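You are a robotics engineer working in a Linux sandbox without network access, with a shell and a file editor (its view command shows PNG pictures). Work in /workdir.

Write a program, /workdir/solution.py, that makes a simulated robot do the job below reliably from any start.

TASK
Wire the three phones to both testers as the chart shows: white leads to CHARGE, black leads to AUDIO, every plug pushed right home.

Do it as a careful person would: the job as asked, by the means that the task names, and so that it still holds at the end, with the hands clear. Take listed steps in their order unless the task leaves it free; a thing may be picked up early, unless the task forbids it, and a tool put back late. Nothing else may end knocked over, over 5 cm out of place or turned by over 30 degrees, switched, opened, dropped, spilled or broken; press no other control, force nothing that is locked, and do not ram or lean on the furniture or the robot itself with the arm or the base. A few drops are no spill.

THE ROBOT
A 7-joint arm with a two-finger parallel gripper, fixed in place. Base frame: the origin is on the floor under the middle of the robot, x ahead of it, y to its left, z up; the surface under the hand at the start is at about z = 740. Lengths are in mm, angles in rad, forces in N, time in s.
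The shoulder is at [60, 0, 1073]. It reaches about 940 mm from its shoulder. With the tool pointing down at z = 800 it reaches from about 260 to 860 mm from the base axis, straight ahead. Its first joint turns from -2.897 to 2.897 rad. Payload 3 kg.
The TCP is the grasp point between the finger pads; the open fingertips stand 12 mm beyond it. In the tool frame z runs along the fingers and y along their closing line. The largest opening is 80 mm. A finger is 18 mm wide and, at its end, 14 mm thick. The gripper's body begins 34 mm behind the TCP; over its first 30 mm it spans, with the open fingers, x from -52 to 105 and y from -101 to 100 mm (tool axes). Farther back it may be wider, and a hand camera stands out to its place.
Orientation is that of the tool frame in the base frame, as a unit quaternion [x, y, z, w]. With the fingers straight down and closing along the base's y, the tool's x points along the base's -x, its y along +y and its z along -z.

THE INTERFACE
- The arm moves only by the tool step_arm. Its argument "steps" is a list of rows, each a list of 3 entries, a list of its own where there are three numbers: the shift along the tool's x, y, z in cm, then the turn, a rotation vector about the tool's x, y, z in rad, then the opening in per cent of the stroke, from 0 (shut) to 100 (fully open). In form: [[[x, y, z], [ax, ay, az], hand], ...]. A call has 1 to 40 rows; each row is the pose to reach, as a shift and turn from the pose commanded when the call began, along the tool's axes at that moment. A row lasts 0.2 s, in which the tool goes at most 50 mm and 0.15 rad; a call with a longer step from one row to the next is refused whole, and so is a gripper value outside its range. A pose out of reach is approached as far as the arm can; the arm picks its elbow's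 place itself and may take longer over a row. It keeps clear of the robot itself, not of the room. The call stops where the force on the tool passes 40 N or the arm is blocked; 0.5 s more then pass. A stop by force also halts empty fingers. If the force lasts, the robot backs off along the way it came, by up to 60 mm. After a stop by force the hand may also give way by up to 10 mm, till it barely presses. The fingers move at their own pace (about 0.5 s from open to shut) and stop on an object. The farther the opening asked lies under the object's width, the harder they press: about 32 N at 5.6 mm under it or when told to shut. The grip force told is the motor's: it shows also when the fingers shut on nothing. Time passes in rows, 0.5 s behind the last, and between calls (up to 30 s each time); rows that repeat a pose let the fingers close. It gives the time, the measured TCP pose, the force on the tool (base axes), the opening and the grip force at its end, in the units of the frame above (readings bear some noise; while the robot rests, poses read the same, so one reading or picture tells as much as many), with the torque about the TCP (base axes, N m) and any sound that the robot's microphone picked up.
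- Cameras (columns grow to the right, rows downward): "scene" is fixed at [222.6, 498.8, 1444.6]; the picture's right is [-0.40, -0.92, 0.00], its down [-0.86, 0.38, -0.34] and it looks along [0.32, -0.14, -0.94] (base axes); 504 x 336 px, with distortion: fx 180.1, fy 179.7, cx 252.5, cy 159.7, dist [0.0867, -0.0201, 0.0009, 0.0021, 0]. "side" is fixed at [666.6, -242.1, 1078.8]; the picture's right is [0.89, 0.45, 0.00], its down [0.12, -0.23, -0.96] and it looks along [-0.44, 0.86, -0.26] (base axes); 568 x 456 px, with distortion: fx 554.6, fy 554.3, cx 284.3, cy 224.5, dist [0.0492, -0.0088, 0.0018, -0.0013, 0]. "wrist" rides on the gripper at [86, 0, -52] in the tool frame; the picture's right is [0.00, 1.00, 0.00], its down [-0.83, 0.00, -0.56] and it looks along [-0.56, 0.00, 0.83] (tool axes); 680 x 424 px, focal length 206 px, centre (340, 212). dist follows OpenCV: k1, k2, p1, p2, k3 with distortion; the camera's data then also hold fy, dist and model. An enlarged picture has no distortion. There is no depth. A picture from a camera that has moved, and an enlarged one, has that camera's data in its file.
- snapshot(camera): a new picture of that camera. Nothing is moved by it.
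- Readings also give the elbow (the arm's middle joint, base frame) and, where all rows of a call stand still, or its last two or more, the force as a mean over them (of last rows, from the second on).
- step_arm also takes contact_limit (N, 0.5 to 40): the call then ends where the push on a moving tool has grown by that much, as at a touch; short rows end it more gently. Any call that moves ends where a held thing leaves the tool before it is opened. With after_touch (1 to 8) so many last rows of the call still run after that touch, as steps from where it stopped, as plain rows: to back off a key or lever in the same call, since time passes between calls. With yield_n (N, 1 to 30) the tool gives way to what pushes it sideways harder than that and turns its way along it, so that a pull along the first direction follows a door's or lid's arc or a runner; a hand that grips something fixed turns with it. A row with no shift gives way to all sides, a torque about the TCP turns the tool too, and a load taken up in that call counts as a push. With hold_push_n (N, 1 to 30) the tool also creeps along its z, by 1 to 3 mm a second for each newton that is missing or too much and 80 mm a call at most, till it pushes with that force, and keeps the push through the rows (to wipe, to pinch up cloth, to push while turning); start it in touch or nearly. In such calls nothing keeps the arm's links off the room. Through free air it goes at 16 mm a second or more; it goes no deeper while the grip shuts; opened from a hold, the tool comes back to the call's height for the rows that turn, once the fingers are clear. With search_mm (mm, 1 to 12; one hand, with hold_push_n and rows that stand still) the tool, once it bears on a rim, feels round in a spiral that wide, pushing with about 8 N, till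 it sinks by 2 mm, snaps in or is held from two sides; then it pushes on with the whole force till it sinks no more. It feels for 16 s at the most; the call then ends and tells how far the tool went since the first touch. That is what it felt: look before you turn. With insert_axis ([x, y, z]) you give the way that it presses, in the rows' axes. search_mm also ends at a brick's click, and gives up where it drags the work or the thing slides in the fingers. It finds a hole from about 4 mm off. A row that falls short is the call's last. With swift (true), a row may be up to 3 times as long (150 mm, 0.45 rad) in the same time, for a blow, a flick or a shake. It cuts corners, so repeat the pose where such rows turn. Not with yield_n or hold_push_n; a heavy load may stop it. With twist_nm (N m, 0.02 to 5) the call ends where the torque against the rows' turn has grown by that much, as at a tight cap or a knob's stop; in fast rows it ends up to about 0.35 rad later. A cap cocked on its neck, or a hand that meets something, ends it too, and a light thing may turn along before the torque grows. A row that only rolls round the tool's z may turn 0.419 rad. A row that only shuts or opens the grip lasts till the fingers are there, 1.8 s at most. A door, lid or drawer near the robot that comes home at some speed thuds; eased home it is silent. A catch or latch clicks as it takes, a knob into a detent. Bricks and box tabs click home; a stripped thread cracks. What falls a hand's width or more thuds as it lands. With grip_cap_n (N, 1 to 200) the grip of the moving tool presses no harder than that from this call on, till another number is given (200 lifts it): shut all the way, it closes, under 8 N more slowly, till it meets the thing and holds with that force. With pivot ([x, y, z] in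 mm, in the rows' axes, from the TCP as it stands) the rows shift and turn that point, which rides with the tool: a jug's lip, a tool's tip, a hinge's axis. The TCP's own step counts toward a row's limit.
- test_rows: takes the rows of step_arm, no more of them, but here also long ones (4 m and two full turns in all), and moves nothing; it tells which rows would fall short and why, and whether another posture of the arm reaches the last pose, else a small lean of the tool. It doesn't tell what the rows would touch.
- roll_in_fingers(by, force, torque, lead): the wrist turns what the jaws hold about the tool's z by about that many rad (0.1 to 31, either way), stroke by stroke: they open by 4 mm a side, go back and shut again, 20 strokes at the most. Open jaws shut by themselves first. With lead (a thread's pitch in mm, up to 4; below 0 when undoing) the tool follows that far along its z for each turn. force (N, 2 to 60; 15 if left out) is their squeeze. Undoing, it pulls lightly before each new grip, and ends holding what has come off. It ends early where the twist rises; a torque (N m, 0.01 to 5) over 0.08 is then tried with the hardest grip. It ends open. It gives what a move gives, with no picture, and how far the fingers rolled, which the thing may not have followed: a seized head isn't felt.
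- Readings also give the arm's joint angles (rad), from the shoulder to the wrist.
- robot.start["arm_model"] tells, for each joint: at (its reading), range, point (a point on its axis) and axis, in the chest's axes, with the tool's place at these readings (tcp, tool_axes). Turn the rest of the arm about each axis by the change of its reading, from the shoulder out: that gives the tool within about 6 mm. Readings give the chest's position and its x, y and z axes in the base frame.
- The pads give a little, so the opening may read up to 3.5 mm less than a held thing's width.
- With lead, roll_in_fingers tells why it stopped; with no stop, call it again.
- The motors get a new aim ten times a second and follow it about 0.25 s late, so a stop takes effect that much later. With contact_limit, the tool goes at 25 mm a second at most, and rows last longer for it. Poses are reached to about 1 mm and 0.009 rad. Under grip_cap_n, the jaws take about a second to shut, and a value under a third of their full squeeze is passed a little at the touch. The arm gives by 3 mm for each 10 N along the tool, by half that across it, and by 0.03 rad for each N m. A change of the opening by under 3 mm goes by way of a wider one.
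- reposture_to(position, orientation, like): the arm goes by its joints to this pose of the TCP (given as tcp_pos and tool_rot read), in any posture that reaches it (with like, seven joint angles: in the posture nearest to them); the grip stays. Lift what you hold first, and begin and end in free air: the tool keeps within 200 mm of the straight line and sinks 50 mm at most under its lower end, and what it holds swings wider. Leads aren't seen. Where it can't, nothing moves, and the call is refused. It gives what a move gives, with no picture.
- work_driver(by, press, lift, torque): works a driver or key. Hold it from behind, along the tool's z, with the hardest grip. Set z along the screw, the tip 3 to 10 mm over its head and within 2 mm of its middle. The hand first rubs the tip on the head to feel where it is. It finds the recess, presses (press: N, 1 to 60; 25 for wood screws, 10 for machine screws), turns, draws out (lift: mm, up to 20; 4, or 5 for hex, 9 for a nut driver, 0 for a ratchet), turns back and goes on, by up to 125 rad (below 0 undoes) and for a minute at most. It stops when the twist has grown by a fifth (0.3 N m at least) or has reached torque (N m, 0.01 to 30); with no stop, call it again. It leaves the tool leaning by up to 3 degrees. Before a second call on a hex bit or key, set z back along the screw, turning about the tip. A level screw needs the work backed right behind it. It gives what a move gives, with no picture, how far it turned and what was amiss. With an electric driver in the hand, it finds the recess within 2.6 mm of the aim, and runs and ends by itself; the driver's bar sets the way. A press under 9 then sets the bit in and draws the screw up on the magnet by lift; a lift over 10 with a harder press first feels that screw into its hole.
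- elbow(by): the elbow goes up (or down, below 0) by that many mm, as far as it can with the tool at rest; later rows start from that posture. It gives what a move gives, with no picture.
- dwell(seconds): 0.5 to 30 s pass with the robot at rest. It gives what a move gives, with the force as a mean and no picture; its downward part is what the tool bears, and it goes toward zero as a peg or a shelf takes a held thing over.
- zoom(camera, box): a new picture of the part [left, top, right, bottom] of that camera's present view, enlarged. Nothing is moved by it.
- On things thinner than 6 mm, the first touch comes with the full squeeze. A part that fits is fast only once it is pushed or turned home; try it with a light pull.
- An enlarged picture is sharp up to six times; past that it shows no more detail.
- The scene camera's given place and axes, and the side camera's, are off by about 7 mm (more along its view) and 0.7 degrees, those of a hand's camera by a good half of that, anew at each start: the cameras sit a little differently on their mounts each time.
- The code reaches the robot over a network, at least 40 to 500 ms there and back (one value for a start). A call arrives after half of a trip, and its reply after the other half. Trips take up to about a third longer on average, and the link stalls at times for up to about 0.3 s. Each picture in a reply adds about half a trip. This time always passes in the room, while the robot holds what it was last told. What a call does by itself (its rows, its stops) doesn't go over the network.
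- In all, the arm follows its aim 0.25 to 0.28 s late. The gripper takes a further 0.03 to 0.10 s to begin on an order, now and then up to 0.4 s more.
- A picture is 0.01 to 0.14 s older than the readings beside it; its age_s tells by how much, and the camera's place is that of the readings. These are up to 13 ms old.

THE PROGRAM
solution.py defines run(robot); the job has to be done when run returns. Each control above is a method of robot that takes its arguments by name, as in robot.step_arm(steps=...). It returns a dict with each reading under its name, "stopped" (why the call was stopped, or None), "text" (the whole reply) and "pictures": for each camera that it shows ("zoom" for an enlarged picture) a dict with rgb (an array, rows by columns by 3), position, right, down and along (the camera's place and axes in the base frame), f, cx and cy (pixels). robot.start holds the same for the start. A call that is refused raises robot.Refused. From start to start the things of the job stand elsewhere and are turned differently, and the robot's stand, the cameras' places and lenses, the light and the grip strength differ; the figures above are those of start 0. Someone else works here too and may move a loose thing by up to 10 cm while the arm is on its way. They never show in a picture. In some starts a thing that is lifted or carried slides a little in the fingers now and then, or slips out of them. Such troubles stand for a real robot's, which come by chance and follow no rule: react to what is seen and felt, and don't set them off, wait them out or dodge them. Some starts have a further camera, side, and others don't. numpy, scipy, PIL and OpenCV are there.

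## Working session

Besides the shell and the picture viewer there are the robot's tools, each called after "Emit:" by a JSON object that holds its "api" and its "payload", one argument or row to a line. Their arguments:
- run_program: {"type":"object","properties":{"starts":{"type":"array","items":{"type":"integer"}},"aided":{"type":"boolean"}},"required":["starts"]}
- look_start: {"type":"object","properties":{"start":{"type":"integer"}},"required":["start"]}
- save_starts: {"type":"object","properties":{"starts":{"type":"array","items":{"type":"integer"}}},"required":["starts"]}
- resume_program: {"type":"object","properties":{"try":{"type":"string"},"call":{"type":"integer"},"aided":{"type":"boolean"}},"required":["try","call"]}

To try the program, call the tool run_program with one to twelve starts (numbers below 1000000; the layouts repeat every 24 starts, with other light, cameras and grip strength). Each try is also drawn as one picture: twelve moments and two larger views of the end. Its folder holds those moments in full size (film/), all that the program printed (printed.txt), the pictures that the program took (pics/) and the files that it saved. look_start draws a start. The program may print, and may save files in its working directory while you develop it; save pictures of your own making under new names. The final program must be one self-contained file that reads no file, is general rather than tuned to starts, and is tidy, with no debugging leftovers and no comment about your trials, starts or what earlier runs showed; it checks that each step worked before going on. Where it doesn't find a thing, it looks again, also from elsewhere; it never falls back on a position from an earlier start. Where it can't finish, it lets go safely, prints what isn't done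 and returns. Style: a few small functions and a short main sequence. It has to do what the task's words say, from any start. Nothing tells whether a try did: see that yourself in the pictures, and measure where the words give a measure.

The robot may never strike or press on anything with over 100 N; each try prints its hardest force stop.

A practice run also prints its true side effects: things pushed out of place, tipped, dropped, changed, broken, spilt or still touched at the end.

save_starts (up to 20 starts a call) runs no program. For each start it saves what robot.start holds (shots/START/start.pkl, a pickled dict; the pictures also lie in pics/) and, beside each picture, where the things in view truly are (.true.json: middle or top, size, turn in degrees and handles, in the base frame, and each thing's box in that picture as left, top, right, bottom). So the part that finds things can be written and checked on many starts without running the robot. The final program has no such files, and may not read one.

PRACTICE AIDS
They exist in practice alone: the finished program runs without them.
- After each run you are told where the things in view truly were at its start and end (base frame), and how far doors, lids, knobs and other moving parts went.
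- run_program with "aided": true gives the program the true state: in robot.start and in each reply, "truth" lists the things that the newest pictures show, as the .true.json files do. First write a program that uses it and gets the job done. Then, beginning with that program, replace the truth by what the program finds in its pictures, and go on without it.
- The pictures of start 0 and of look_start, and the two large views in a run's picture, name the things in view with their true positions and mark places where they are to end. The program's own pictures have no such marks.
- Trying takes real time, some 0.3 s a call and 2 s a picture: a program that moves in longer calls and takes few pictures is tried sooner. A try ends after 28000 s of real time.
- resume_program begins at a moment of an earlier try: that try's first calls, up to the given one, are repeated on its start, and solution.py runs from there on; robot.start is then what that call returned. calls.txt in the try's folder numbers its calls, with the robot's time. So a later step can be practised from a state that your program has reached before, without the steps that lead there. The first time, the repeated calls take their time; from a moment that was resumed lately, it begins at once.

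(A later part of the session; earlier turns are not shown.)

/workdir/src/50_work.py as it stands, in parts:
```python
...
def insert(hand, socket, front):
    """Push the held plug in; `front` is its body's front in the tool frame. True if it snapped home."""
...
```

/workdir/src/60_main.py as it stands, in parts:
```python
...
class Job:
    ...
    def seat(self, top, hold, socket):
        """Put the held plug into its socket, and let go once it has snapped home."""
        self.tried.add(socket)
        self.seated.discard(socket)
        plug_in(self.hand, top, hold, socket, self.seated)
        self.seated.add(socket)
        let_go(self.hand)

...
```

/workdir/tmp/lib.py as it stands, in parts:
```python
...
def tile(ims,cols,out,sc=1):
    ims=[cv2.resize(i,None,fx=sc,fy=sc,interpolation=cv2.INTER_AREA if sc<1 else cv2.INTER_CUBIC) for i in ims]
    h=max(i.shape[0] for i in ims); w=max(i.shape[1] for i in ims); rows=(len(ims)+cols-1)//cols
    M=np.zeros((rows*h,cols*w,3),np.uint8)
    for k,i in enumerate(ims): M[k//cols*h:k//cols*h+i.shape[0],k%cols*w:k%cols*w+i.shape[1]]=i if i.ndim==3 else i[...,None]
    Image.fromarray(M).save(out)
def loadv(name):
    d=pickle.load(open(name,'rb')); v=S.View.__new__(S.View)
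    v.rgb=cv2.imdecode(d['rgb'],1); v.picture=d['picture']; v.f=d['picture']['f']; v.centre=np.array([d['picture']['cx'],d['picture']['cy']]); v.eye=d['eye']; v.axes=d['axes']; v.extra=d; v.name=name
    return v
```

```bash
cd /workdir; cat src/30_leads.py src/40_plan.py
```

```text
# ---------------------------------------------------------------- plugs and cables

@dataclass(eq=False)
class Plug:
    """A loose plug: its body's front, where it points, its middle's height, and how well it was seen."""
    kind: str
    front: np.ndarray
    heading: float
    z: float = 3.5
    score: float = 0.0

    def behind(self, distance):
        return self.front - distance * towards(self.heading)

    @property
    def grip(self):
        return self.behind(GRIP_BACK)

    @property
    def root(self):
        return self.behind(BUILDS[self.kind].length + BOOT)

    def overlaps(self, other):
        along, across = turn(Z, -self.heading)[:2, :2] @ (other.behind(11) - self.behind(11))
        return abs(along) < 18 and abs(across) < 0.8 * BUILDS[self.kind].width

    def moved(self, other):
        """How far this pose is from another's, in mm."""
        return np.linalg.norm(self.front - other.front) + 30 * abs(wrap(self.heading - other.heading))


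class TopView:
    """Maps of how white and how black things stand out from the bench, on a level plane."""

    def __init__(self, low, high, cell, z=3.5):
        self.low, self.cell, self.z = np.array(low, float), cell, z
        self.size = tuple(int(n) for n in (high - self.low) / cell)
        self.maps = {name: np.zeros(self.size[::-1], np.float32) for name in ("white", "black", "seen")}
        self.maps["eye"] = np.zeros((*self.size[::-1], 3), np.float32)

    def flatten(self, view):
        """The view laid on the plane, and where that shows the bench rather than the rig."""
        corners = np.float32([(0, 0), (1, 0), (1, 1), (0, 1)]) * 50
        seen = np.float32([*view.eye[:2] + 100 * view.axes[:2, 2] - self.low]) / self.cell + corners
        pixels = view.project(np.c_[self.low + seen * self.cell, [self.z] * 4])
        warp = cv2.getPerspectiveTransform(np.float32(pixels), np.float32(seen))
        shown = cv2.warpPerspective(np.ones(view.rgb.shape[:2], np.uint8), warp, self.size, flags=cv2.INTER_NEAREST)
        for low, high in RIG_BOXES + [[-1.5], [1.5]]:
            box = grid(*zip(low, high))
            box[:, 2] = box[:, 2].clip(0, view.eye[2] - 30)
            hidden = view.eye + (box - view.eye) * (view.eye[2] - self.z) / (view.eye[2] - box[:, 2:])
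            cv2.fillConvexPoly(shown, cv2.convexHull(np.int32((hidden[:, :2] - self.low) / self.cell)), 0)
        return cv2.warpPerspective(view.rgb, warp, self.size, borderMode=cv2.BORDER_REPLICATE), shown > 0

    def add(self, view, afresh=False):
        """Fill in what this view shows; what earlier ones showed stays, unless it is to be drawn afresh."""
        rgb, shown = self.flatten(view)
        skip = round(3 / self.cell)
        nearest = ndimage.distance_transform_edt(~shown[::skip, ::skip], return_distances=False, return_indices=True)
        mirrored = [np.clip(2 * n - i, 0, len(i.swapaxes(0, k)) - 1) for k, (n, i) in enumerate(zip(nearest, np.indices(nearest.shape[1:])))]
        ground = cv2.resize(cv2.medianBlur(rgb[::skip, ::skip][tuple(mirrored)], 21), self.size)
        new = shown & (afresh | (self.maps["seen"] == 0))
        r, _, b = ((rgb[new] + 4.0) / (ground[new] + 4.0)).T
        self.maps["white"][new] = ramp(b, 1.1, 1.6) * ramp(b / r, 1.1, 1.35)
        self.maps["black"][new] = ramp(r / np.sqrt(b / r), 0.6, 0.36) * ramp(b / r, 0.98, 1.2)
        self.maps["eye"][new | (self.maps["seen"] == 0)] = view.eye
        self.maps["seen"][new] = 1
        return self.derive()

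    def derive(self):
        """From the colour maps: where the bench is taken, and where a cable of each colour may run."""
        self.maps["taken"] = np.float32(np.maximum(self.maps["white"], self.maps["black"]) > 0.6)
        for colour, other, full in (("white", "black", 0.65), ("black", "white", 0.55)):
            cable = ramp(cv2.GaussianBlur(self.maps[colour], (0, 0), 1.3 / self.cell), 0, full)
            unknown = np.maximum(1 - self.maps["seen"], cv2.dilate(self.maps[other], None))
            self.maps[colour + " way"] = np.maximum(3 * cable, 2.3 * unknown)
        return self

    def at(self, name, points):
        """The values of a map at an array of points."""
        cells = ((points - self.low) / self.cell).astype(np.float32)
        rows = np.resize(cells, (cells.size // 2000 + 1, 1000, 2))
        return cv2.remap(self.maps[name], rows, None, cv2.INTER_LINEAR).ravel()[:cells.size // 2].reshape(cells.shape[:-1])

    def eye(self, point):
        """From where the map was seen at a point."""
        column, row = np.clip((point - self.low) / self.cell, 0, np.subtract(self.size, 1)).astype(int)
        return self.maps["eye"][row, column]

    def flat(self, points, eye):
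        """Where points in space show on the map."""
        rays = points - eye
        return eye[:2] + rays[..., :2] * (self.z - eye[2]) / rays[..., 2:]

    def draw(self, name, points, width, value):
        cells = np.int32((np.asarray(points) - self.low) / self.cell)
        cv2.polylines(self.maps[name], [cells], False, value, int(width / self.cell))


def stereo(views, middle, z):
    """From two views side by side: a map of what lies at height z, and of what hangs in the "air" over it."""
    tops = [TopView(middle - 120, middle + 120, 0.5, z).add(view) for view in views]
    left, right = (top.maps for top in tops)
    disc = cv2.getStructuringElement(cv2.MORPH_ELLIPSE, (5, 5))
    filled = [np.max([m["white"], m["black"], 1 - m["seen"]], axis=0) for m in (left, right)]
    lying = np.minimum(*(cv2.dilate(f, disc) for f in filled))
    hanging = [m["taken"] * (cv2.dilate(lying * m["seen"], disc) < 0.5) for m in (left, right)]
    near = tops[0]

    def layer(view, image, height):
        scale = (view.eye[2] - z) / (view.eye[2] - height)
        warp = np.c_[scale * np.eye(2), (1 - scale) * (view.eye[:2] - near.low) / near.cell]
        return cv2.warpAffine(image, warp, near.size, flags=cv2.WARP_INVERSE_MAP)

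    near.maps = {name: np.minimum(np.minimum(*filled), np.maximum(left[name], right[name])) for name in ("white", "black")}
    near.maps["seen"] = np.maximum(left["seen"], right["seen"])
    near.maps["air"] = np.max([np.minimum(*map(layer, views, images, [height] * 2))
                               for images in ((hanging[0], right["taken"]), (left["taken"], hanging[1]))
                               for height in np.arange(z + 8, max(z + 20, 44), 2)], axis=0)
    near.derive().maps["taken"] = np.float32(lying * np.maximum(left["taken"], right["taken"]) > 0.6)
    return near


def plug_scores(top, kind, middles, headings, margin):
    """How well a plug's upper face fits at each pose: filled `margin` inside it, empty that far outside."""
    build, eye = BUILDS[kind], top.eye(middles[0, :2])
    ahead, left = (np.c_[towards(headings + angle), 0 * headings] for angle in (0, np.pi / 2))
    face = 0 if kind == "jack" else 0.4 * build.height

    def mean(us, vs, up=face):
        u, v = (a.reshape(-1, 1, 1) for a in np.meshgrid(us, vs))
        return top.at(build.colour, top.flat(middles + up * Z + u * ahead + v * left, eye)).mean(0)

    def outside(us, vs):
        return np.minimum(mean(us, vs), mean(us, vs, face - 0.7 * build.height))

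    end, half, both = build.length / 2, build.width / 2, np.array([-1, 1])
    along, across = np.linspace(3 - end, end - 3, 6), (half - 1.5) * both
    body = mean(along, [margin - half, 0, half - margin])
    sides = (outside(along, [-half - margin]) + outside(along, [half + margin])) / 2
    nose = mean([end - margin], [*across, 0]) - outside([end + margin, end + 3.5], (half - 0.5) * both)
    tail = mean([margin - end], across) - outside([-end - margin, -end - 5], max(half - 1.5, 4.2) * both)
    stub = mean(-end - np.array([2, 6, 10, 14, 18]), [0], 0)
    beyond = mean(end + build.tip + np.array([2, 5, 8]), 1.5 * both)
    return np.sqrt(stub) * body * (0.45 * (body - sides) + 0.3 * nose + 0.25 * tail - 0.2 * beyond).clip(0)


def fit_plug(tops, plug, margin, shifts, turns, rises=(0,), eye=None):
    """The best pose on a grid of changes; rises go along the line of sight from `eye`."""
    half, middle = BUILDS[plug.kind].length / 2, lifted(plug.behind(BUILDS[plug.kind].length / 2), plug.z)
    sight = Z if eye is None else (eye - middle) / (eye[2] - plug.z)
    dx, dy, dh, dz = (a.ravel() for a in np.meshgrid(shifts, shifts, turns, rises))
    middles, headings = middle + np.c_[dx, dy, 0 * dz] + dz[:, None] * sight, plug.heading + dh
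    scores = np.mean([plug_scores(top, plug.kind, middles, headings, margin) for top in tops], axis=0)
    k = scores.argmax()
    front = middles[k, :2] + half * towards(headings[k])
    return Plug(plug.kind, front, wrap(headings[k]), middles[k, 2], scores[k])


def trace(top, colour, start, heading, length, beam=600):
    """Smooth ways along a cable: for each step their (points, headings, costs, parents)."""
    changes = np.array([0, 0.012, -0.012, 0.035, -0.035, 0.08, -0.08, 0.2, -0.2])
    offsets = grid([-1.5, 0, 1.5], [0], [-0.12, -0.06, 0, 0.06, 0.12])
    points = start + offsets[:, :1] * towards(heading + np.pi / 2)
    headings, costs, bends = heading + offsets[:, 2], np.zeros(15), np.zeros(15)
    steps = [(points, headings, costs, np.zeros(15, int))]
    for _ in range(int(length / TRACE_STEP)):
        parent, change = (a.ravel() for a in np.meshgrid(np.arange(len(points)), changes))
        jolt = change / (0.012 + 0.25 * abs(bends[parent]))
        bends = (bends[parent] + change).clip(-0.6, 0.6)
        points = points[parent] + TRACE_STEP * towards(headings[parent] + bends / 2)
        headings = headings[parent] + bends
        costs = costs[parent] + 3 - top.at(colour + " way", points) + np.log1p(jolt ** 2 / 4) + 2 * bends ** 2
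        keep = costs.argsort()
        keep = keep[costs[keep] < costs[keep[0]] + 45]
        cells = np.round(np.c_[points, headings / 0.04, bends / 0.04][keep]) @ [1e9, 1e6, 1e3, 1]
        keep = keep[np.sort(np.unique(cells, return_index=True)[1])]
        areas = np.round(np.c_[points / 6, headings / 0.4][keep]) @ [1e6, 1e3, 1]
        by_area = np.argsort(areas, kind="stable")
        rank = np.arange(len(keep)) - np.searchsorted(areas[by_area], areas[by_area])
        keep = keep[np.sort(by_area[rank < 20])[:beam]]
        points, headings, costs, bends = points[keep], headings[keep], costs[keep], bends[keep]
        steps.append((points, headings, costs, parent[keep]))
    return steps


def cable_of(top, plug, length):
    """Points along the first stretch of a plug's cable, and its headings there toward the plug."""
    way, index = [], 0
    for points, _, _, parents in trace(top, BUILDS[plug.kind].colour, plug.root, plug.heading + np.pi, length, 100)[::-1]:
        way.insert(0, points[index])
        index = parents[index]
    return np.array(way), bearing_of(-np.gradient(way, axis=0).T)


def find_plugs(top, colour):
    """The plugs of a colour on the bench. Where a cable seems to run on from its nose, a plug is less likely."""
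    mass = cv2.GaussianBlur(top.maps[colour], (0, 0), 3.5 / top.cell)
    lumps = top.low + np.argwhere((mass == ndimage.maximum_filter(mass, 7)) & (mass > 0.5))[:, ::-1] * top.cell
    found = []
    for lump, (kind, build) in itertools.product(lumps[lumps[:, 0] > BENCH_FRONT - 15], BUILDS.items()):
        if build.colour == colour:
            plug = fit_plug([top], Plug(kind, lump + [build.length / 2, 0], 0.0), 1.8, span(6, 2), span(np.pi, 0.15))
            found.append(fit_plug([top], plug, 1.4, span(3, 0.75), span(0.12, 0.04)))
    plugs = []
    for plug in sorted(found, key=lambda p: -p.score):
        if plug.score > 0.33 and not any(p.overlaps(plug) for p in plugs):
            ring = plug.front + np.array([5, 7, 9, 11])[:, None, None] * towards(plug.heading + span(1.4, 0.1))
            runs_on = np.maximum(top.at(colour, ring), 1 - top.at("seen", ring)).max(1).min()
            plugs.append(replace(plug, score=plug.score * (1 - runs_on / 4)))
    return plugs


def join_costs(top, plug, ends):
    """For each end (its root and heading on the map), how poorly a cable leads there from the plug."""
    steps = trace(top, BUILDS[plug.kind].colour, plug.root, plug.heading + np.pi, CABLE_LENGTH + 70)
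    return [min((costs + (np.linalg.norm(points - root, axis=1) - 3).clip(0) / 2 + 5 * abs(wrap(headings - heading))).min()
                + ((n * TRACE_STEP - CABLE_LENGTH) / 25) ** 2
                for n, (points, headings, costs, _) in enumerate(steps) if n * TRACE_STEP > CABLE_LENGTH - 90)
            for root, heading in ends]


def patch(points, heading, us, vs):
    """For each point a grid round it, `us` along the heading and `vs` across."""
    u, v = (a.reshape(-1, 1) for a in np.meshgrid(us, vs))
    return np.asarray(points)[..., None, :] + u * towards(heading) + v * towards(heading + np.pi / 2)


def clutter(top, point, heading, width, name="taken"):
    """The area of things (mm²) where the fingers come down beside something that wide."""
    across = width / 2 + np.arange(2.5, GRIP_PLAY + FINGER_THICKNESS + 1)
    return top.at(name, patch(point, heading, span(10, 1), np.r_[across, -across])).sum()


# ---------------------------------------------------------------- which plug goes where

def camera_pose(eye, lean):
    rot = tool_axes(0, lean)
    return np.array(eye, float) - rot @ CAMERA_PLACE, rot


def look_down(hand, point, height, zoom, sides=(0,), upright=0.0):
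    """Pictures of a point from as nearly above it as the arm can get, `sides` to its left."""
    for slope in (0, 0.15, 0.3, 0.45, 0.7, 1.1):
        lean = min(np.arctan(slope) - upright, 0.3)
        poses = [camera_pose(point + [-slope * height, side, height], lean) for side in sides]
        if all(hand.can(*pose) for pose in poses):
            break
    views = []
    for pose in poses:
        hand.travel(*pose, opening=0)
        views.append(hand.look(point, zoom))
    return views


def loose_plugs(top, seated, doubts):
    """The likeliest plugs for the empty sockets, the colours that fall short, and the plugs too many."""
    found = [next((checked for seen, checked in doubts if seen.kind == plug.kind and seen.moved(plug) < 8), plug)
             for colour in ("white", "black") for plug in find_plugs(top, colour)]
    plugs, short, spare = [], set(), []
    for kind, build in BUILDS.items():
        due = sum(s[0] == kind and s not in seated for s in SOCKETS)
        likely = sorted((p for p in found if p.kind == kind and p.score > 0.27), key=lambda p: -p.score)
        plugs += likely[:due + min(due, 2)]
        short |= {build.colour} if sum(p.score > 0.58 for p in likely) < due else set()
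        spare += [p for p in likely[due:] if p.score > 0.55]
    return plugs, short, spare


def survey(hand, seated, doubts, y):
    """A map of the bench seen from above `y`, and beside the testers too if plugs are missing."""
    top = TopView((-400, -372), (150, 430), 1.0)
    hand.travel(*camera_pose((-200, y, 305), -0.27), opening=0)
    for box in ((60, 140, 350, 321), (330, 140, 620, 321), (215, 0, 465, 156), (0, 0, 250, 156), (430, 0, 680, 156)):
        top.add(hand.look(box=box))
    plugs, short, spare = loose_plugs(top, seated, doubts)
    for side in (1, -1) if "white" in short else (-1, 1):
        if short:
            hand.travel(*camera_pose((-200, side * 270, 280), 0.2), opening=0)
            top.add(hand.look(np.array([30, side * 340, 0]), 5), afresh=True)
            plugs, short, spare = loose_plugs(top, seated, doubts)
    return top, plugs, spare


def pairings(ends, most):
    """All ways to make up to so many pairs of the ends."""
    if len(ends) < 2 or most == 0:
        yield []
        return
    yield from pairings(ends[1:], most)
    for k in range(1, len(ends)):
        yield from ([(ends[0], ends[k])] + rest for rest in pairings(ends[1:k] + ends[k + 1:], most - 1))


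def kind_of(end):
    return end.kind if isinstance(end, Plug) else end[0]


def memory_cost(pair, known):
    """How far the two ends are from having been one lead at the last look."""
    def change(now, before):
        if isinstance(now, Plug) and isinstance(before, Plug) and now.kind == before.kind:
            return min(now.moved(before) / 4, 16)
        return 0 if now == before else 20
    return min((change(pair[0], a) + change(pair[1], b) for lead in known for a, b in (lead, lead[::-1])), default=20)


def fold_cost(a, b):
    """How unlike two plugs lie to those of a folded lead: side by side, the same way round."""
    if not isinstance(b, Plug):
        return 10
    apart, ahead = b.front - a.front, unit(towards(a.heading) + towards(b.heading))
    return min((abs(np.linalg.norm(apart) - 42) + abs(apart @ ahead)) / 5 + 10 * abs(wrap(a.heading - b.heading)), 16)


def pair_up(top, plugs, links, seated, known):
    """The leads, each a loose plug and its other end: a loose plug, or the socket that it is in."""
    def on_map(end):
        if isinstance(end, Plug):
            return end.root, end.heading
        root = mouth(end) - (BUILDS[end[0]].length + BOOT) * X
        return top.flat(root, top.eye(root[:2])), 0.0

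    leads = []
    for kinds in ({"wide", "slim"}, {"jack"}):
        due = [link for link in links if kind_of(link[0]) in kinds and not seated.issuperset(link)]
        ends = [plug for plug in plugs if plug.kind in kinds] + [s for link in due for s in link if s in seated]
        costs = {}
        for k, a in enumerate(ends):
            mates = [b for b in ends[k + 1:] if {kind_of(a), kind_of(b)} == kinds]
            if mates and isinstance(a, Plug):
                for b, cost in zip(mates, join_costs(top, a, [on_map(b) for b in mates])):
                    doubt = sum(25 * max(0.75 - end.score, 0) for end in (a, b) if isinstance(end, Plug))
                    costs[a, b] = min(0.6 * cost, 22) + min(memory_cost((a, b), known), 20) + fold_cost(a, b) + doubt - 52
        leads += min(pairings(ends, len(due)), key=lambda pairs: sum(costs.get(pair, np.inf) for pair in pairs))
    return leads


def covers(way, plug, clear=40):
    """How much a cable along these points would hinder a grip on the plug."""
    return ramp(np.linalg.norm(way - plug.grip, axis=1).min(), clear, 0.45 * clear)


def plugged_way(first, second):
    """Roughly where a lead will lie between two sockets."""
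    t = np.linspace(0, 1, 50)[:, None]
    depth = 4 / 3 * np.sqrt(max(CABLE_LENGTH ** 2 - 1.3 * (first[1] - second[1]) ** 2, 0)) / 2
    loop = np.c_[-32 - 3 * depth * t * (1 - t), first[1] + (second[1] - first[1]) * t * t * (3 - 2 * t)]
    return np.r_[[(-12, first[1])], loop, [(-12, second[1])]]


def first_move(top, lead, link, misses):
    """(cost, plug, socket): the better way to begin a link with a lead that lies loose."""
    moves = []
    for (a, b), (first, second) in itertools.product((lead, lead[::-1]), (link, link[::-1])):
        if a.kind == first[0]:
            sweep = np.linspace((-70, first[1]), (a.behind(230) + b.behind(230)) / 2, 30)
            cost = (covers(sweep, b) + (abs(a.front[1] - first[1]) + abs(b.front[1] - second[1])) / 400
                    + 0.5 * ramp(clutter(top, a.grip, a.heading, BUILDS[a.kind].width + 4), 10, 40) + ramp(a.score, 0.6, 0.3)
                    + sum(0.3 for miss in misses if np.linalg.norm(miss.pos[:2] - a.grip) < 20))
            moves.append((cost, a, first))
    return min(moves, key=lambda move: move[0], default=(np.inf, None, None))


def odd_move(plugs, links, seated):
    """For want of a whole lead: the likeliest plug and a socket for its colour, of a begun link if there is one."""
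    sockets = [s for link in sorted(links, key=seated.isdisjoint) for s in link if s not in seated]
    moves = [(p, s) for p in plugs for s in sockets if BUILDS[p.kind].colour == BUILDS[s[0]].colour]
    if not moves:
        raise Trouble("no plug was found for the empty sockets")
    return max(moves, key=lambda move: move[0].score + 0.1 * (move[0].kind == move[1][0]))


def next_move(top, leads, links, seated, misses):
    """The plug to take next and its socket: a begun link first, else so that cables cover few loose plugs."""
    for plug, end in leads:
        if not isinstance(end, Plug):
            return plug, next(s for link in links if end in link for s in link if s != end)
    links = [link for link in links if not seated.intersection(link)]
    moves = {(lead, link): first_move(top, lead, link, misses) for lead in leads for link in links}
    moves = {key: move for key, move in moves.items() if move[1]}
    hinder = {(link, lead): sum(covers(plugged_way(*link), plug) for plug in lead) for lead in leads for link in links}
    lying = {lead: np.vstack([np.r_[np.linspace(p.behind(-12), p.root, 9), cable_of(top, p, 150)[0]] for p in lead])
             for lead in leads}
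    beside = {(other, lead): sum(covers(lying[other], plug, 26) for plug in lead) for lead in leads for other in leads}

    @functools.cache
    def best(leads, links):
        options = [(move[0] + sum(hinder[link, other] + beside[other, lead] for other in leads - {lead})
                    + best(leads - {lead}, links - {link})[0], move[1:])
                   for (lead, link), move in moves.items() if lead in leads and link in links]
        return min(options, key=lambda option: option[0], default=(0, None))

    return best(frozenset(leads), frozenset(links))[1]
```

```bash
cd /workdir; cat src/dev_common.py src/dev_log.py build.sh tmp/ed.py; ls; ls tmp; ls tries 2>/dev/null | tail -20
```

```text
# ---- development only
import pickle as _pk, time as _time, functools as _ft
from PIL import Image as _Im
np.set_printoptions(precision=2, suppress=True, linewidth=170)
def _save_view(name, v, **extra):
    _Im.fromarray(v.rgb).save(name + '.png', compress_level=3)
    _pk.dump(dict(picture={k: x for k, x in v.picture.items() if k != 'rgb'}, eye=v.eye, axes=v.axes, **extra), open(name + '.pkl', 'wb'))
def _trace(name, show=lambda r: r):
    f = globals()[name]
    @_ft.wraps(f)
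    def g(*a, **k):
        t = _time.process_time(); r = f(*a, **k)
        print(f'  [{name} {_time.process_time()-t:.1f}s]', show(r)); return r
    globals()[name] = g
_logf=None
def _log(*a):
    global _logf
    if _logf is None: _logf=open('log.txt','w')
    _logf.write(' '.join(map(str,a))+'\n'); _logf.flush()
_ncall=[0]
def _why(s): return '' if not s else 'touch' if 'changed by as much' in s else 'STOP '+s[:160]
class _Spy:
    def __init__(s,robot): s._r=robot; s.start=robot.start; s.Refused=robot.Refused; s.hand=None; s.truth=robot.start.get('truth')
    def __getattr__(s,name):
        f=getattr(s._r,name)
        def g(**k):
            r=f(**k); _ncall[0]+=1
            if r.get('truth'): s.truth=r['truth']
            if name not in('zoom','snapshot','test_rows') and s.hand:
                h=s.hand; old=h.reading; h.reading=r
                o=' '.join(f'{a[:7]}={np.round(b,1)}' for a,b in k.items() if a not in('steps','position','orientation'))
                hd=np.degrees(np.arctan2(h.rot[0,1]*-1,h.rot[1,1]))
                _log(f"{_ncall[0]} t{r['clock']:.0f} {name[:6]} n{len(k.get('steps',[]))} {o or ''} pos {np.round(h.pos,1)} h{hd:.0f} F {np.round(h.force,1)} gap {h.gap} J {np.round(r['joint angles'],1)} {_why(r['stopped'])} {r.get('sound') or ''}")
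                if 'search_mm' in k or 'heard' in r['text'] or 'sound' in r['text']: _log('   TEXT',' | '.join(l for l in r['text'].split('\n') if not l.startswith(('clock','tcp','tool_','force','moment','finger','gripper','joint','elbow','chest'))))
                h.reading=old
            return r
        return g
_Hand_init=Hand.__init__
def _init(self,robot):
    spy=_Spy(robot); spy.hand=self; _Hand_init(self,spy)
Hand.__init__=_init
MAX_STEPS=44
def _fmt(e): return f'{e.kind[0]}({e.front[0]:.0f},{e.front[1]:.0f},{np.degrees(e.heading):.0f}|{e.score*100:.0f})' if isinstance(e,Plug) else f'[{e[0][0]}{e[1]:.0f}]'
def _hook(name, after=None, before=None):
    f=globals()[name]
    def g(*a,**k):
        if before: before(*a,**k)
        t=_time.process_time()
        try: r=f(*a,**k)
        except Trouble as e: _log(f'!! {name}: {e}'); raise
        if after: after(r,_time.process_time()-t,*a,**k)
        return r
    globals()[name]=g
_H=[None]; _tag=['x']; _step=[0]
_look=Hand.look
def _look2(self,*a,**k):
    v=_look(self,*a,**k); _H[0]=self
    _pk.dump(dict(picture={k: x for k, x in v.picture.items() if k != 'rgb'}, eye=v.eye, axes=v.axes, pos=self.pos, rot=self.rot, truth=_truth(self), rgb=cv2.imencode('.jpg',v.rgb,[1,97,cv2.IMWRITE_JPEG_SAMPLING_FACTOR,cv2.IMWRITE_JPEG_SAMPLING_FACTOR_444])[1]), open(f'v{_step[0]:02d}_{_ncall[0]:04d}_{_tag[0]}.pkl','wb'))
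    return v
Hand.look=_look2
def _truth(h):
    out=[]
    for t in h.robot.truth or []:
        if 'plug' in t['name']:
            c=(np.array(t['centre'])-h.origin)@h.axes; out.append((t['name'].split()[0],c,wrap(np.radians(t['yaw']+90)-np.arctan2(h.axes[1,0],h.axes[0,0])),t['tilt']))
    return out
def _near_truth(h,p):
    T=_truth(h)
    if not T: return ''
    n,c,hd,tilt=min(T,key=lambda t:np.linalg.norm(t[1][:2]-p[:2])); f=c[:2]+{'wide':11.5,'slim':11,'black':8}[n]*towards(hd)
    return f' TRUE {n} front {np.round(f,1)} z{c[2]:.1f} h{np.degrees(hd):.0f} tilt{tilt}' if np.linalg.norm(c[:2]-p[:2])<25 else ''
def _settag(t):
    def f(*a,**k): _tag[0]=t
    return f
def _sv(hand,seated,doubts,y):
    _tag[0]='survey'; _step[0]+=1; _log(f'===== step {_step[0]} call {_ncall[0]} seated',' '.join(_fmt(s) for s in SOCKETS if s in seated),'y',y); _pk.dump((hand.origin,hand.axes,hand.mount,hand.shoulder,set(seated)),open(f'f{_step[0]:02d}.pkl','wb'))
_hook('survey',before=_sv,after=lambda r,t,*a,**k:_log(f'** survey {t:.1f}s',' '.join(map(_fmt,r[1])),'extra '+' '.join(map(_fmt,r[2])) if r[2] else ''))
_hook('pair_up',after=lambda r,t,*a:_log(f'** leads {t:.1f}s',' '.join(_fmt(a)+'~'+_fmt(b) for a,b in r)))
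_hook('next_move',after=lambda r,t,*a:r and _log(f'** move',_fmt(r[0]),'->',_fmt(r[1])))
_hook('odd_move',after=lambda r,t,*a:_log(f'** move',_fmt(r[0]),'->',_fmt(r[1]),'ODD'))
_hook('look_closer',before=_settag('hover'),after=lambda r,t,h,top,p,*a:_log(f'** exact {t:.1f}s',_fmt(r[0]),np.round(r[0].front,1),f'z {r[0].z:.1f} p 0',_near_truth(h,r[0].grip)))
_hook('best_hold',after=lambda r,t,h,near,p,*a:_log('!! best_hold: the plug cannot be reached') if r is None else _log(f'** hold {t:.1f}s','SQUARE' if r.square else 'cable' if r.gaps[0]<1 else 'plug',np.round(r.pos),f'h{np.degrees(bearing_of(-r.rot[:,0])):.0f} lean {np.hypot(*r.rot[:2,2]):.1f} skew {wrap(r.plug.heading-p.heading):.2f} w{r.width:.1f} entry',r.entry[:2],'clutter',round(float(clutter(near,r.pos[:2],bearing_of(-r.rot[:,0]),r.width,'other')))))
_hook('set_aside',before=lambda *a:_log('** set_aside',_fmt(a[3])),after=lambda r,t,h,*a:_log(f'** put down {t:.1f}s',np.round(h.pos)))
_hook('plug_in'); _hook('carry'); _hook('draw_out',before=lambda h,top,s:_log('** draw out',_fmt(s)))
_hook('push_again',before=lambda h,s,g:_log('** push again',_fmt(s),round(g,1)))
def _pinched(r,t,h,hold):
    _tag[0]='grip'; h.look(h.pos+h.rot@[0,0,9],6); _log('** gripped gap',h.gap,'DOWNGRADED' if hold.square and not r.square else '','above',round(h.pos[2]-hold.pos[2],1),_near_truth(h,h.pos))
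_hook('pinch',after=_pinched)
def _pre(h,s,front):
    _tag[0]='held'; h.look(h.pos+h.rot@[0,0,9],6); _log('** ready:',_fmt(s),'front at',np.round(h.pos+h.rot@front-[0,s[1],35],1),_near_truth(h,h.pos))
_hook('insert',before=_pre,after=lambda r,t,h,s,front:_log('** pushed',r,'snap' in h.heard,np.round(h.pos+h.rot@front-[0,s[1],35],1)))
_hook('seat_gap',before=_settag('seat'))
_hook('gap_in_view',after=lambda r,t,v,s:_log('** seat',_fmt(s),r if r is None else round(r,2),_near_truth(_H[0],mouth(s)-[10,0,0])))
_hook('calibrate',after=lambda r,t,h:_log('** frame',h.origin,h.mount[:3],np.degrees(h.mount[3:]),h.shoulder))
_hook('read_chart',after=lambda r,t,*a:_log('** links',[(a[1],b[1]) for a,b in r]))
_print=print
def print(*a,**k):
    if not str(a[0]).startswith('Try'): _print(f'{_step[0]} steps:',*a,**k)
    _log('PRINT',*a)
#!/bin/bash
# usage: build.sh [dev part ...]
cd /workdir
extra=""; for p in "$@"; do extra="$extra src/$p.py"; done
cat src/[0-9]*.py $extra > solution.py && python -c "import solution"
def sub(path, old, new):
    path='/workdir/src/'+path
    s=open(path).read(); assert s.count(old)==1,(path,old,s.count(old)); open(path,'w').write(s.replace(old,new))
def between(path, a, b, new):
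    path='/workdir/src/'+path
    s=open(path).read(); i=s.index(a); j=s.index(b,i) if b else len(s); open(path,'w').write(s[:i]+new+s[j:])
H,A,R,L,P,W,M='00_head.py 10_hand.py 20_rig.py 30_leads.py 40_plan.py 50_work.py 60_main.py'.split()
__pycache__
build.sh
dev.py
pics
runs
shots
solution.py
src
src_v1
src_v2
src_v3
src_v4
src_v5
src_v6
start0
tmp
a.png
around.py
b.png
ba.py
blk.py
card.py
cases.py
coarse.py
crop.py
cross.py
det.py
e1.py
e2.py
e3.py
e4.py
e7.py
ed.py
exact.py
fol.pkl
fol.py
fol2.pkl
fol2.py
grips.py
gv.py
hv.py
ih.pkl
ih0.py
ih1.py
ih2.py
ins.py
ins2.py
lay.py
lib.py
m.py
miss.py
mk14.py
mkresume.py
mkset.py
mont.py
mos.py
near.py
o.png
pair.py
rows.pkl
scene0.png
scene1.png
seat.py
show.py
showset.py
smoke.py
st.py
steps.py
surv.py
sv.py
sv2.py
t1.py
t10.py
t11.py
t12.py
t13.py
t14.py
t2.py
t3.py
t4.py
t5.py
t6.py
t7.py
t8.py
t9.py
tr.py
wrist0.png
wrist1.png
x2.npy
```

```bash
cd /workdir/tmp; ls ../runs | tail -14; python steps.py '023_start130*' | cut -c1-220 | tail -32; cat gv.py
```

```text
022_start96
022_start98
023_start122
023_start123
023_start124
023_start127
023_start130
023_start132
023_start133
023_start134
023_start139
023_start141
023_start142
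023_start143
##### 023_start130 13 steps ['PRINT All twelve plugs are home.']
6 s(-104,101,9|100)>[s-83] x100 CABLE e-20,4  !the lead is caught, or has slipped o 
13 j(-46,-263,-43|81)>[j62] x94 sk0.30  S [w230]1.9 PUSH [w230]1.5 PUSH (14 seats)
import sys; sys.path.insert(0,'/workdir/tmp')
from lib import *
ims=[]
for a in sys.argv[1:]:
    d,st,tag=a.split(':')[:3]; fs=sorted(glob.glob(f'/workdir/runs/{d}/v{int(st):02d}_*{tag}.pkl'))
    for f in fs[:int(a.split(':')[3]) if a.count(':')>2 else 1]:
        im=loadv(f).rgb.copy(); cv2.putText(im,a,(5,20),0,0.6,(255,0,255),2); ims.append(im)
tile(ims,3,'/tmp/a.png',0.7)
```

```bash
cd /workdir/runs; d=$(ls -d 023_start130*); ls $d | head -20; grep -n "seat \[s3\]\|ready: \[s3\]\|push again" $d/log.txt | head -20; tail -20 $d/log.txt | cut -c1-200
```

```text
calls.txt
f01.pkl
f02.pkl
f03.pkl
f04.pkl
f05.pkl
f06.pkl
f07.pkl
f08.pkl
f09.pkl
f10.pkl
f11.pkl
f12.pkl
f13.pkl
film
film.png
log.txt
pics
printed.txt
solution.py
129:** ready: [s3] front at [-13.3  -0.3   0.1]  TRUE slim front [-13.4   2.7] z36.0 h-0 tilt90
443:** push again [w230] 1.9
455:** push again [w230] 1.5
477:** seat [s3] -1.3  TRUE slim front [-1.8  4.8] z34.0 h-15 tilt92
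464 t712 step_a n4  pos [ 55.9  87.8 182.6] h-0 F [ 0.  -0.3 -0. ] gap 0.1 J [ 0.8  0.7  0.3  1.4 -0.2  1.   0.4]  
** seat [s89] -0.2  TRUE slim front [ 0.8 90.4] z35.0 h-0 tilt92
466 t714 step_a n5  pos [ 57.8   3.4 183.4] h-0 F [ 0.1 -0.4 -0. ] gap 0.1 J [ 0.7  0.7  0.3  1.5 -0.2  1.   0.3]  
** seat [s3] -1.3  TRUE slim front [-1.8  4.8] z34.0 h-15 tilt92
468 t716 step_a n5  pos [ 54.5 -82.8 182.2] h-0 F [-0.  -0.7 -0.2] gap 0.1 J [ 0.6  0.6  0.3  1.6 -0.2  1.   0.1]  
** seat [s-83] -0.2  TRUE slim front [ -0.  -83.1] z35.0 h-1 tilt90
470 t718 step_a n6  pos [ 55.1  60.9 182.9] h-0 F [0.  0.8 0.1] gap 0.1 J [ 0.8  0.7  0.3  1.5 -0.2  1.   0.4]  
** seat [j62] -0.8 
472 t720 step_a n5  pos [ 57.6 -25.4 183.4] h-0 F [ 0.2 -0.3 -0.1] gap 0.1 J [ 0.6  0.7  0.3  1.5 -0.2  1.   0.2]  
** seat [j-24] 0.2  TRUE black front [ -0.9 -22.8] z35.0 h-0 tilt90
474 t721 step_a n5  pos [  56.5 -109.6  181.5] h-0 F [-0.1 -0.5  0.1] gap 0.1 J [ 0.5  0.6  0.3  1.6 -0.2  1.   0.1]  
** seat [j-110] -0.3  TRUE black front [   0.5 -110.5] z35.0 h-0 tilt90
476 t723 step_a n4  pos [  54.5 -165.   182.1] h-0 F [-0.  -0.3  0.1] gap 0.1 J [ 0.5  0.6  0.3  1.6 -0.2  1.   0. ]  
** seat [j-166] -0.1  TRUE black front [   0.4 -165.6] z35.0 h-0 tilt90
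478 t724 step_a n3  pos [  55.2 -197.9  180.7] h-0 F [ 0.1 -0.8  0.2] gap 0.1 J [ 0.4  0.7  0.3  1.5 -0.2  1.  -0. ]  
** seat [j-198] -0.2 
480 t726 step_a n3  pos [  54.7 -232.2  181.2] h-0 F [-0.4 -0.5 -0.1] gap 0.1 J [ 0.4  0.7  0.3  1.5 -0.2  1.  -0.1]  
** seat [j-230] 0.0  TRUE black front [   0.4 -229.3] z35.0 h-0 tilt91
PRINT All twelve plugs are home.
482 t726 step_a n1  pos [  54.8 -230.6  197.6] h-0 F [-0.1  0.5 -0.5] gap 0.1 J [ 0.4  0.6  0.3  1.5 -0.2  1.  -0.1]  
```

```bash
cd /workdir/runs/023_start130; sed -n 118,146p log.txt | cut -c1-260; sed -n 436,462p log.txt | cut -c1-200; cd ../../tmp; python - <<'E'
import sys; sys.path.insert(0,'/workdir/tmp')
from lib import *
fs=sorted(glob.glob('/workdir/runs/023_start130/v13_*seat.pkl'))
ims=[]
for f in fs[:9]:
    im=loadv(f).rgb.copy(); cv2.putText(im,f[-18:],(5,20),0,0.6,(255,0,255),2); ims.append(im)
tile(ims,3,'/tmp/a.png',0.7)
E
```

```text
123 t190 step_a n3  pos [-48.  135.   24.1] h14 F [ 0.1 -0.4  0.2] gap 18.9 J [ 0.9  0.7  0.2  1.9 -0.5  0.3  0.5]  
124 t191 step_a n3  pos [-48.9 134.9  25.1] h14 F [ 0.  -0.4 -0.3] gap 18.9 J [ 0.9  0.7  0.2  1.9 -0.5  0.3  0.5]  
125 t193 step_a n6 contact=3 pos [-48.7 134.9  16. ] h14 F [ 0.2 -0.1  0.5] gap 18.9 J [ 0.9  0.8  0.2  1.9 -0.5  0.3  0.5]  
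126 t194 step_a n1  pos [-48.8 134.9  16.2] h14 F [-0.4 -0.4  0.3] gap 18.9 J [ 0.9  0.8  0.2  1.9 -0.5  0.3  0.5]  
127 t196 step_a n5  pos [-48.9 134.9  16.2] h14 F [-0.2 -0.1  0.1] gap 10.7 J [ 0.9  0.8  0.2  1.9 -0.5  0.3  0.5]  
** gripped gap 10.7  above 1.5  TRUE slim front [-33.4 138.3] z4.0 h14 tilt90
129 t197 step_a n3  pos [-49.8 134.8  25.6] h14 F [ 0.6 -0.6 -0.4] gap 10.7 J [ 0.9  0.7  0.2  2.  -0.5  0.3  0.5]  
130 t205 step_a n13 contact=8 pos [-53.3   2.4  65.7] h0 F [-0.4 -0.4  0.1] gap 10.7 J [ 0.7  0.5  0.2  2.1 -0.4  0.3  0.5]  
131 t207 step_a n6 contact=6 pos [-28.5   1.6  49.3] h0 F [-0.4 -0.4  0. ] gap 10.7 J [ 0.7  0.6  0.2  2.  -0.4  0.3  0.5]  
132 t208 step_a n3  pos [-28.6   1.6  49.4] h0 F [ 0.3  0.2 -0.2] gap 10.7 J [ 0.7  0.6  0.2  2.  -0.4  0.3  0.5]  
133 t210 step_a n3  pos [-28.9   2.6  48.4] h0 F [ 0.4  0.4 -0.3] gap 10.7 J [ 0.7  0.6  0.2  2.  -0.4  0.3  0.5]  
** ready: [s3] front at [-13.3  -0.3   0.1]  TRUE slim front [-13.4   2.7] z36.0 h-0 tilt90
135 t212 step_a n10 contact=5 pos [-20.1   3.3  47.9] h0 F [ 0.4  0.6 -0.1] gap 10.7 J [ 0.7  0.7  0.2  2.  -0.4  0.3  0.5] touch 
136 t214 step_a n10 contact=16.0 pos [-14.9   3.2  47.7] h-0 F [-1.9  1.1  0.5] gap 10.7 J [ 0.7  0.7  0.2  2.  -0.4  0.3  0.5] touch 
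   TEXT heard: snap | stopped in row 9: the force on the tool changed by as much as was asked; the commanded pose now lies on the row's line, as far along as the tool got
137 t215 step_a n1  pos [-15.    3.3  47.8] h0 F [-2.4 -0.6 -1.1] gap 10.7 J [ 0.7  0.7  0.2  2.  -0.4  0.3  0.5]  
** pushed True True [ 0.6  0.4 -0.5]
138 t216 step_a n3  pos [-14.2   3.6  49. ] h0 F [-0.5 -0.  -0.4] gap 14.6 J [ 0.7  0.7  0.2  2.  -0.4  0.3  0.5]  
139 t217 step_a n3  pos [-18.5   3.2  65.1] h0 F [ 0.6 -0.2  0.3] gap 14.6 J [ 0.7  0.6  0.2  2.  -0.4  0.3  0.5]  
140 t218 step_a n1  pos [-18.6   3.3  64.4] h0 F [-0.2 -0.   0.3] gap 34.6 J [ 0.7  0.6  0.2  2.  -0.4  0.3  0.5]  
141 t220 step_a n4 contact=6 pos [-18.8   4.2 100.5] h0 F [-0.4  0.8  0.3] gap 34.6 J [ 0.7  0.5  0.2  2.  -0.4  0.4  0.4]  
===== step 5 call 141 seated [w230] [s3] [j-24] [j-230] y 0
142 t222 step_a n7  pos [-129.5   -1.8  231.9] h0 F [-0.9 -0.3  0.4] gap 0.0 J [ 0.5  0.2  0.4  2.1 -0.   1.2  0.2]  
** survey 1.7s w(-38,88,5|97) w(-109,142,9|95) s(-108,103,4|100) s(-36,45,0|100) s(5,262,11|31) j(-82,-138,-4|90) j(-85,-180,-4|81) j(-60,-300,-15|80) j(-49,-260,-17|73) 
** leads 1.9s w(-38,88,5|97)~s(-36,45,0|100) w(-109,142,9|95)~s(-108,103,4|100) j(-82,-138,-4|90)~j(-85,-180,-4|81) j(-60,-300,-15|80)~j(-49,-260,-17|73)
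** move w(-109,142,9|95) -> [w198]
148 t229 step_a n8  pos [-86.4 186.5 127.9] h-0 F [0.3 0.5 0. ] gap 0.0 J [ 0.8  0.7  0.4  1.7 -0.2  1.1  0.6]  
150 t230 step_a n5  pos [-85.   84.8 128.5] h-0 F [-0.3 -0.3  0.4] gap 0.0 J [ 0.7  0.6  0.4  1.9 -0.2  1.   0.4]  
** exact 0.7s w(-109,141,9|100) [-108.7  141.3] z 3.5 p 0  TRUE wide front [-109.1  141.7] z4.0 h9 tilt90
** pushed True True [-0.1  0.8 -1.3]
429 t666 step_a n3  pos [-15.2  62.5  46. ] h0 F [-0.  -0.2  0.5] gap 10.8 J [ 0.9  0.7  0.1  2.  -0.6  0.3  0.7]  
430 t667 step_a n3  pos [-18.7  62.2  60.7] h0 F [-0.4  0.2  0.5] gap 10.8 J [ 0.8  0.6  0.2  2.  -0.6  0.3  0.7]  
431 t668 step_a n1  pos [-18.6  62.3  60.8] h0 F [-0.2 -0.3 -0.1] gap 34.9 J [ 0.8  0.6  0.2  2.  -0.6  0.3  0.7]  
432 t670 step_a n4 contact=6 pos [-19.   61.1 100.2] h0 F [-0.6 -0.5  0.2] gap 34.9 J [ 0.8  0.6  0.2  2.  -0.5  0.4  0.6]  
433 t672 step_a n8  pos [ 59.1 231.1 182.8] h-0 F [0.4 0.1 0.6] gap 0.0 J [ 1.   1.   0.3  1.  -0.3  1.2  0.6]  
** seat [w230] 1.9  TRUE wide front [ -0.9 230. ] z35.0 h9 tilt91
** push again [w230] 1.9
435 t675 step_a n8  pos [-35.9 229.7  53.3] h-0 F [ 0.2  0.2 -0.5] gap 13.8 J [ 1.   0.8  0.3  1.6 -0.4  0.8  0.7]  
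436 t676 step_a n3  pos [-36.1 230.5  56.2] h-0 F [0.  0.3 0.1] gap 13.8 J [ 1.   0.8  0.3  1.6 -0.3  0.8  0.7]  
437 t677 step_a n3  pos [-36.8 230.5  56. ] h0 F [0.2 0.2 0.5] gap 13.8 J [ 1.   0.8  0.3  1.6 -0.4  0.8  0.7]  
438 t679 step_a n6 contact=3 pos [-37.5 230.2  44.8] h0 F [0.4 0.4 1.4] gap 13.8 J [ 1.   0.9  0.3  1.6 -0.4  0.7  0.7]  
439 t681 step_a n5  pos [-37.6 230.2  45. ] h0 F [-0.4  0.1  0.8] gap 0.2 J [ 1.   0.9  0.3  1.6 -0.4  0.7  0.7]  
440 t682 step_a n3  pos [-37.6 230.2  45.2] h0 F [-0.1 -0.4  0.7] gap 4.1 J [ 1.   0.9  0.3  1.6 -0.4  0.7  0.7]  
441 t683 step_a n3  pos [-41.4 229.4  59.8] h0 F [ 0.3 -0.7  0.4] gap 4.2 J [ 1.   0.8  0.3  1.6 -0.4  0.8  0.7]  
442 t684 step_a n1  pos [-41.4 229.4  59.8] h0 F [ 0.2 -0.1 -0.2] gap 35.0 J [ 1.   0.8  0.3  1.6 -0.4  0.8  0.7]  
443 t686 step_a n5 contact=6 pos [-43.3 230.9 100.6] h0 F [ 0.2  0.1 -0.4] gap 35.0 J [ 1.   0.7  0.3  1.6 -0.3  0.8  0.7]  
444 t688 step_a n6  pos [ 54.4 231.2 183. ] h0 F [ 0.4 -0.1  0.5] gap 0.1 J [ 1.   0.9  0.3  1.1 -0.3  1.2  0.6]  
** seat [w230] 1.5  TRUE wide front [ -1.4 230.6] z33.0 h1 tilt95
** push again [w230] 1.5
446 t690 step_a n8  pos [-37.3 231.6  56.2] h0 F [ 0.2 -0.  -0.4] gap 13.9 J [ 1.   0.8  0.3  1.6 -0.3  0.8  0.7]  
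447 t692 step_a n3  pos [-36.4 229.7  56.3] h0 F [-0.1  0.1  0.2] gap 13.9 J [ 1.   0.8  0.3  1.6 -0.3  0.8  0.7]  
448 t693 step_a n3  pos [-36.4 229.5  56.2] h-0 F [0.2 0.3 0. ] gap 13.9 J [ 1.   0.8  0.3  1.6 -0.3  0.8  0.7]  
449 t694 step_a n3  pos [-36.8 230.7  56.2] h-0 F [-0.5  0.2 -0. ] gap 13.9 J [ 1.   0.8  0.3  1.6 -0.3  0.8  0.7]  
450 t696 step_a n6 contact=3 pos [-35.1 230.2  43.3] h-0 F [-0.3  0.1  1.3] gap 13.9 J [ 1.   0.9  0.3  1.6 -0.3  0.7  0.7]  
451 t697 step_a n5  pos [-35.5 230.   43.4] h-0 F [2.  0.9 0.1] gap 3.7 J [ 1.   0.9  0.3  1.6 -0.3  0.7  0.7]  
452 t700 step_a n8 contact=16.0 pos [-33.5 230.6  39.6] h-0 F [-1.4  0.1  3.2] gap 3.8 J [ 1.   0.9  0.3  1.6 -0.3  0.8  0.7] touch 
```

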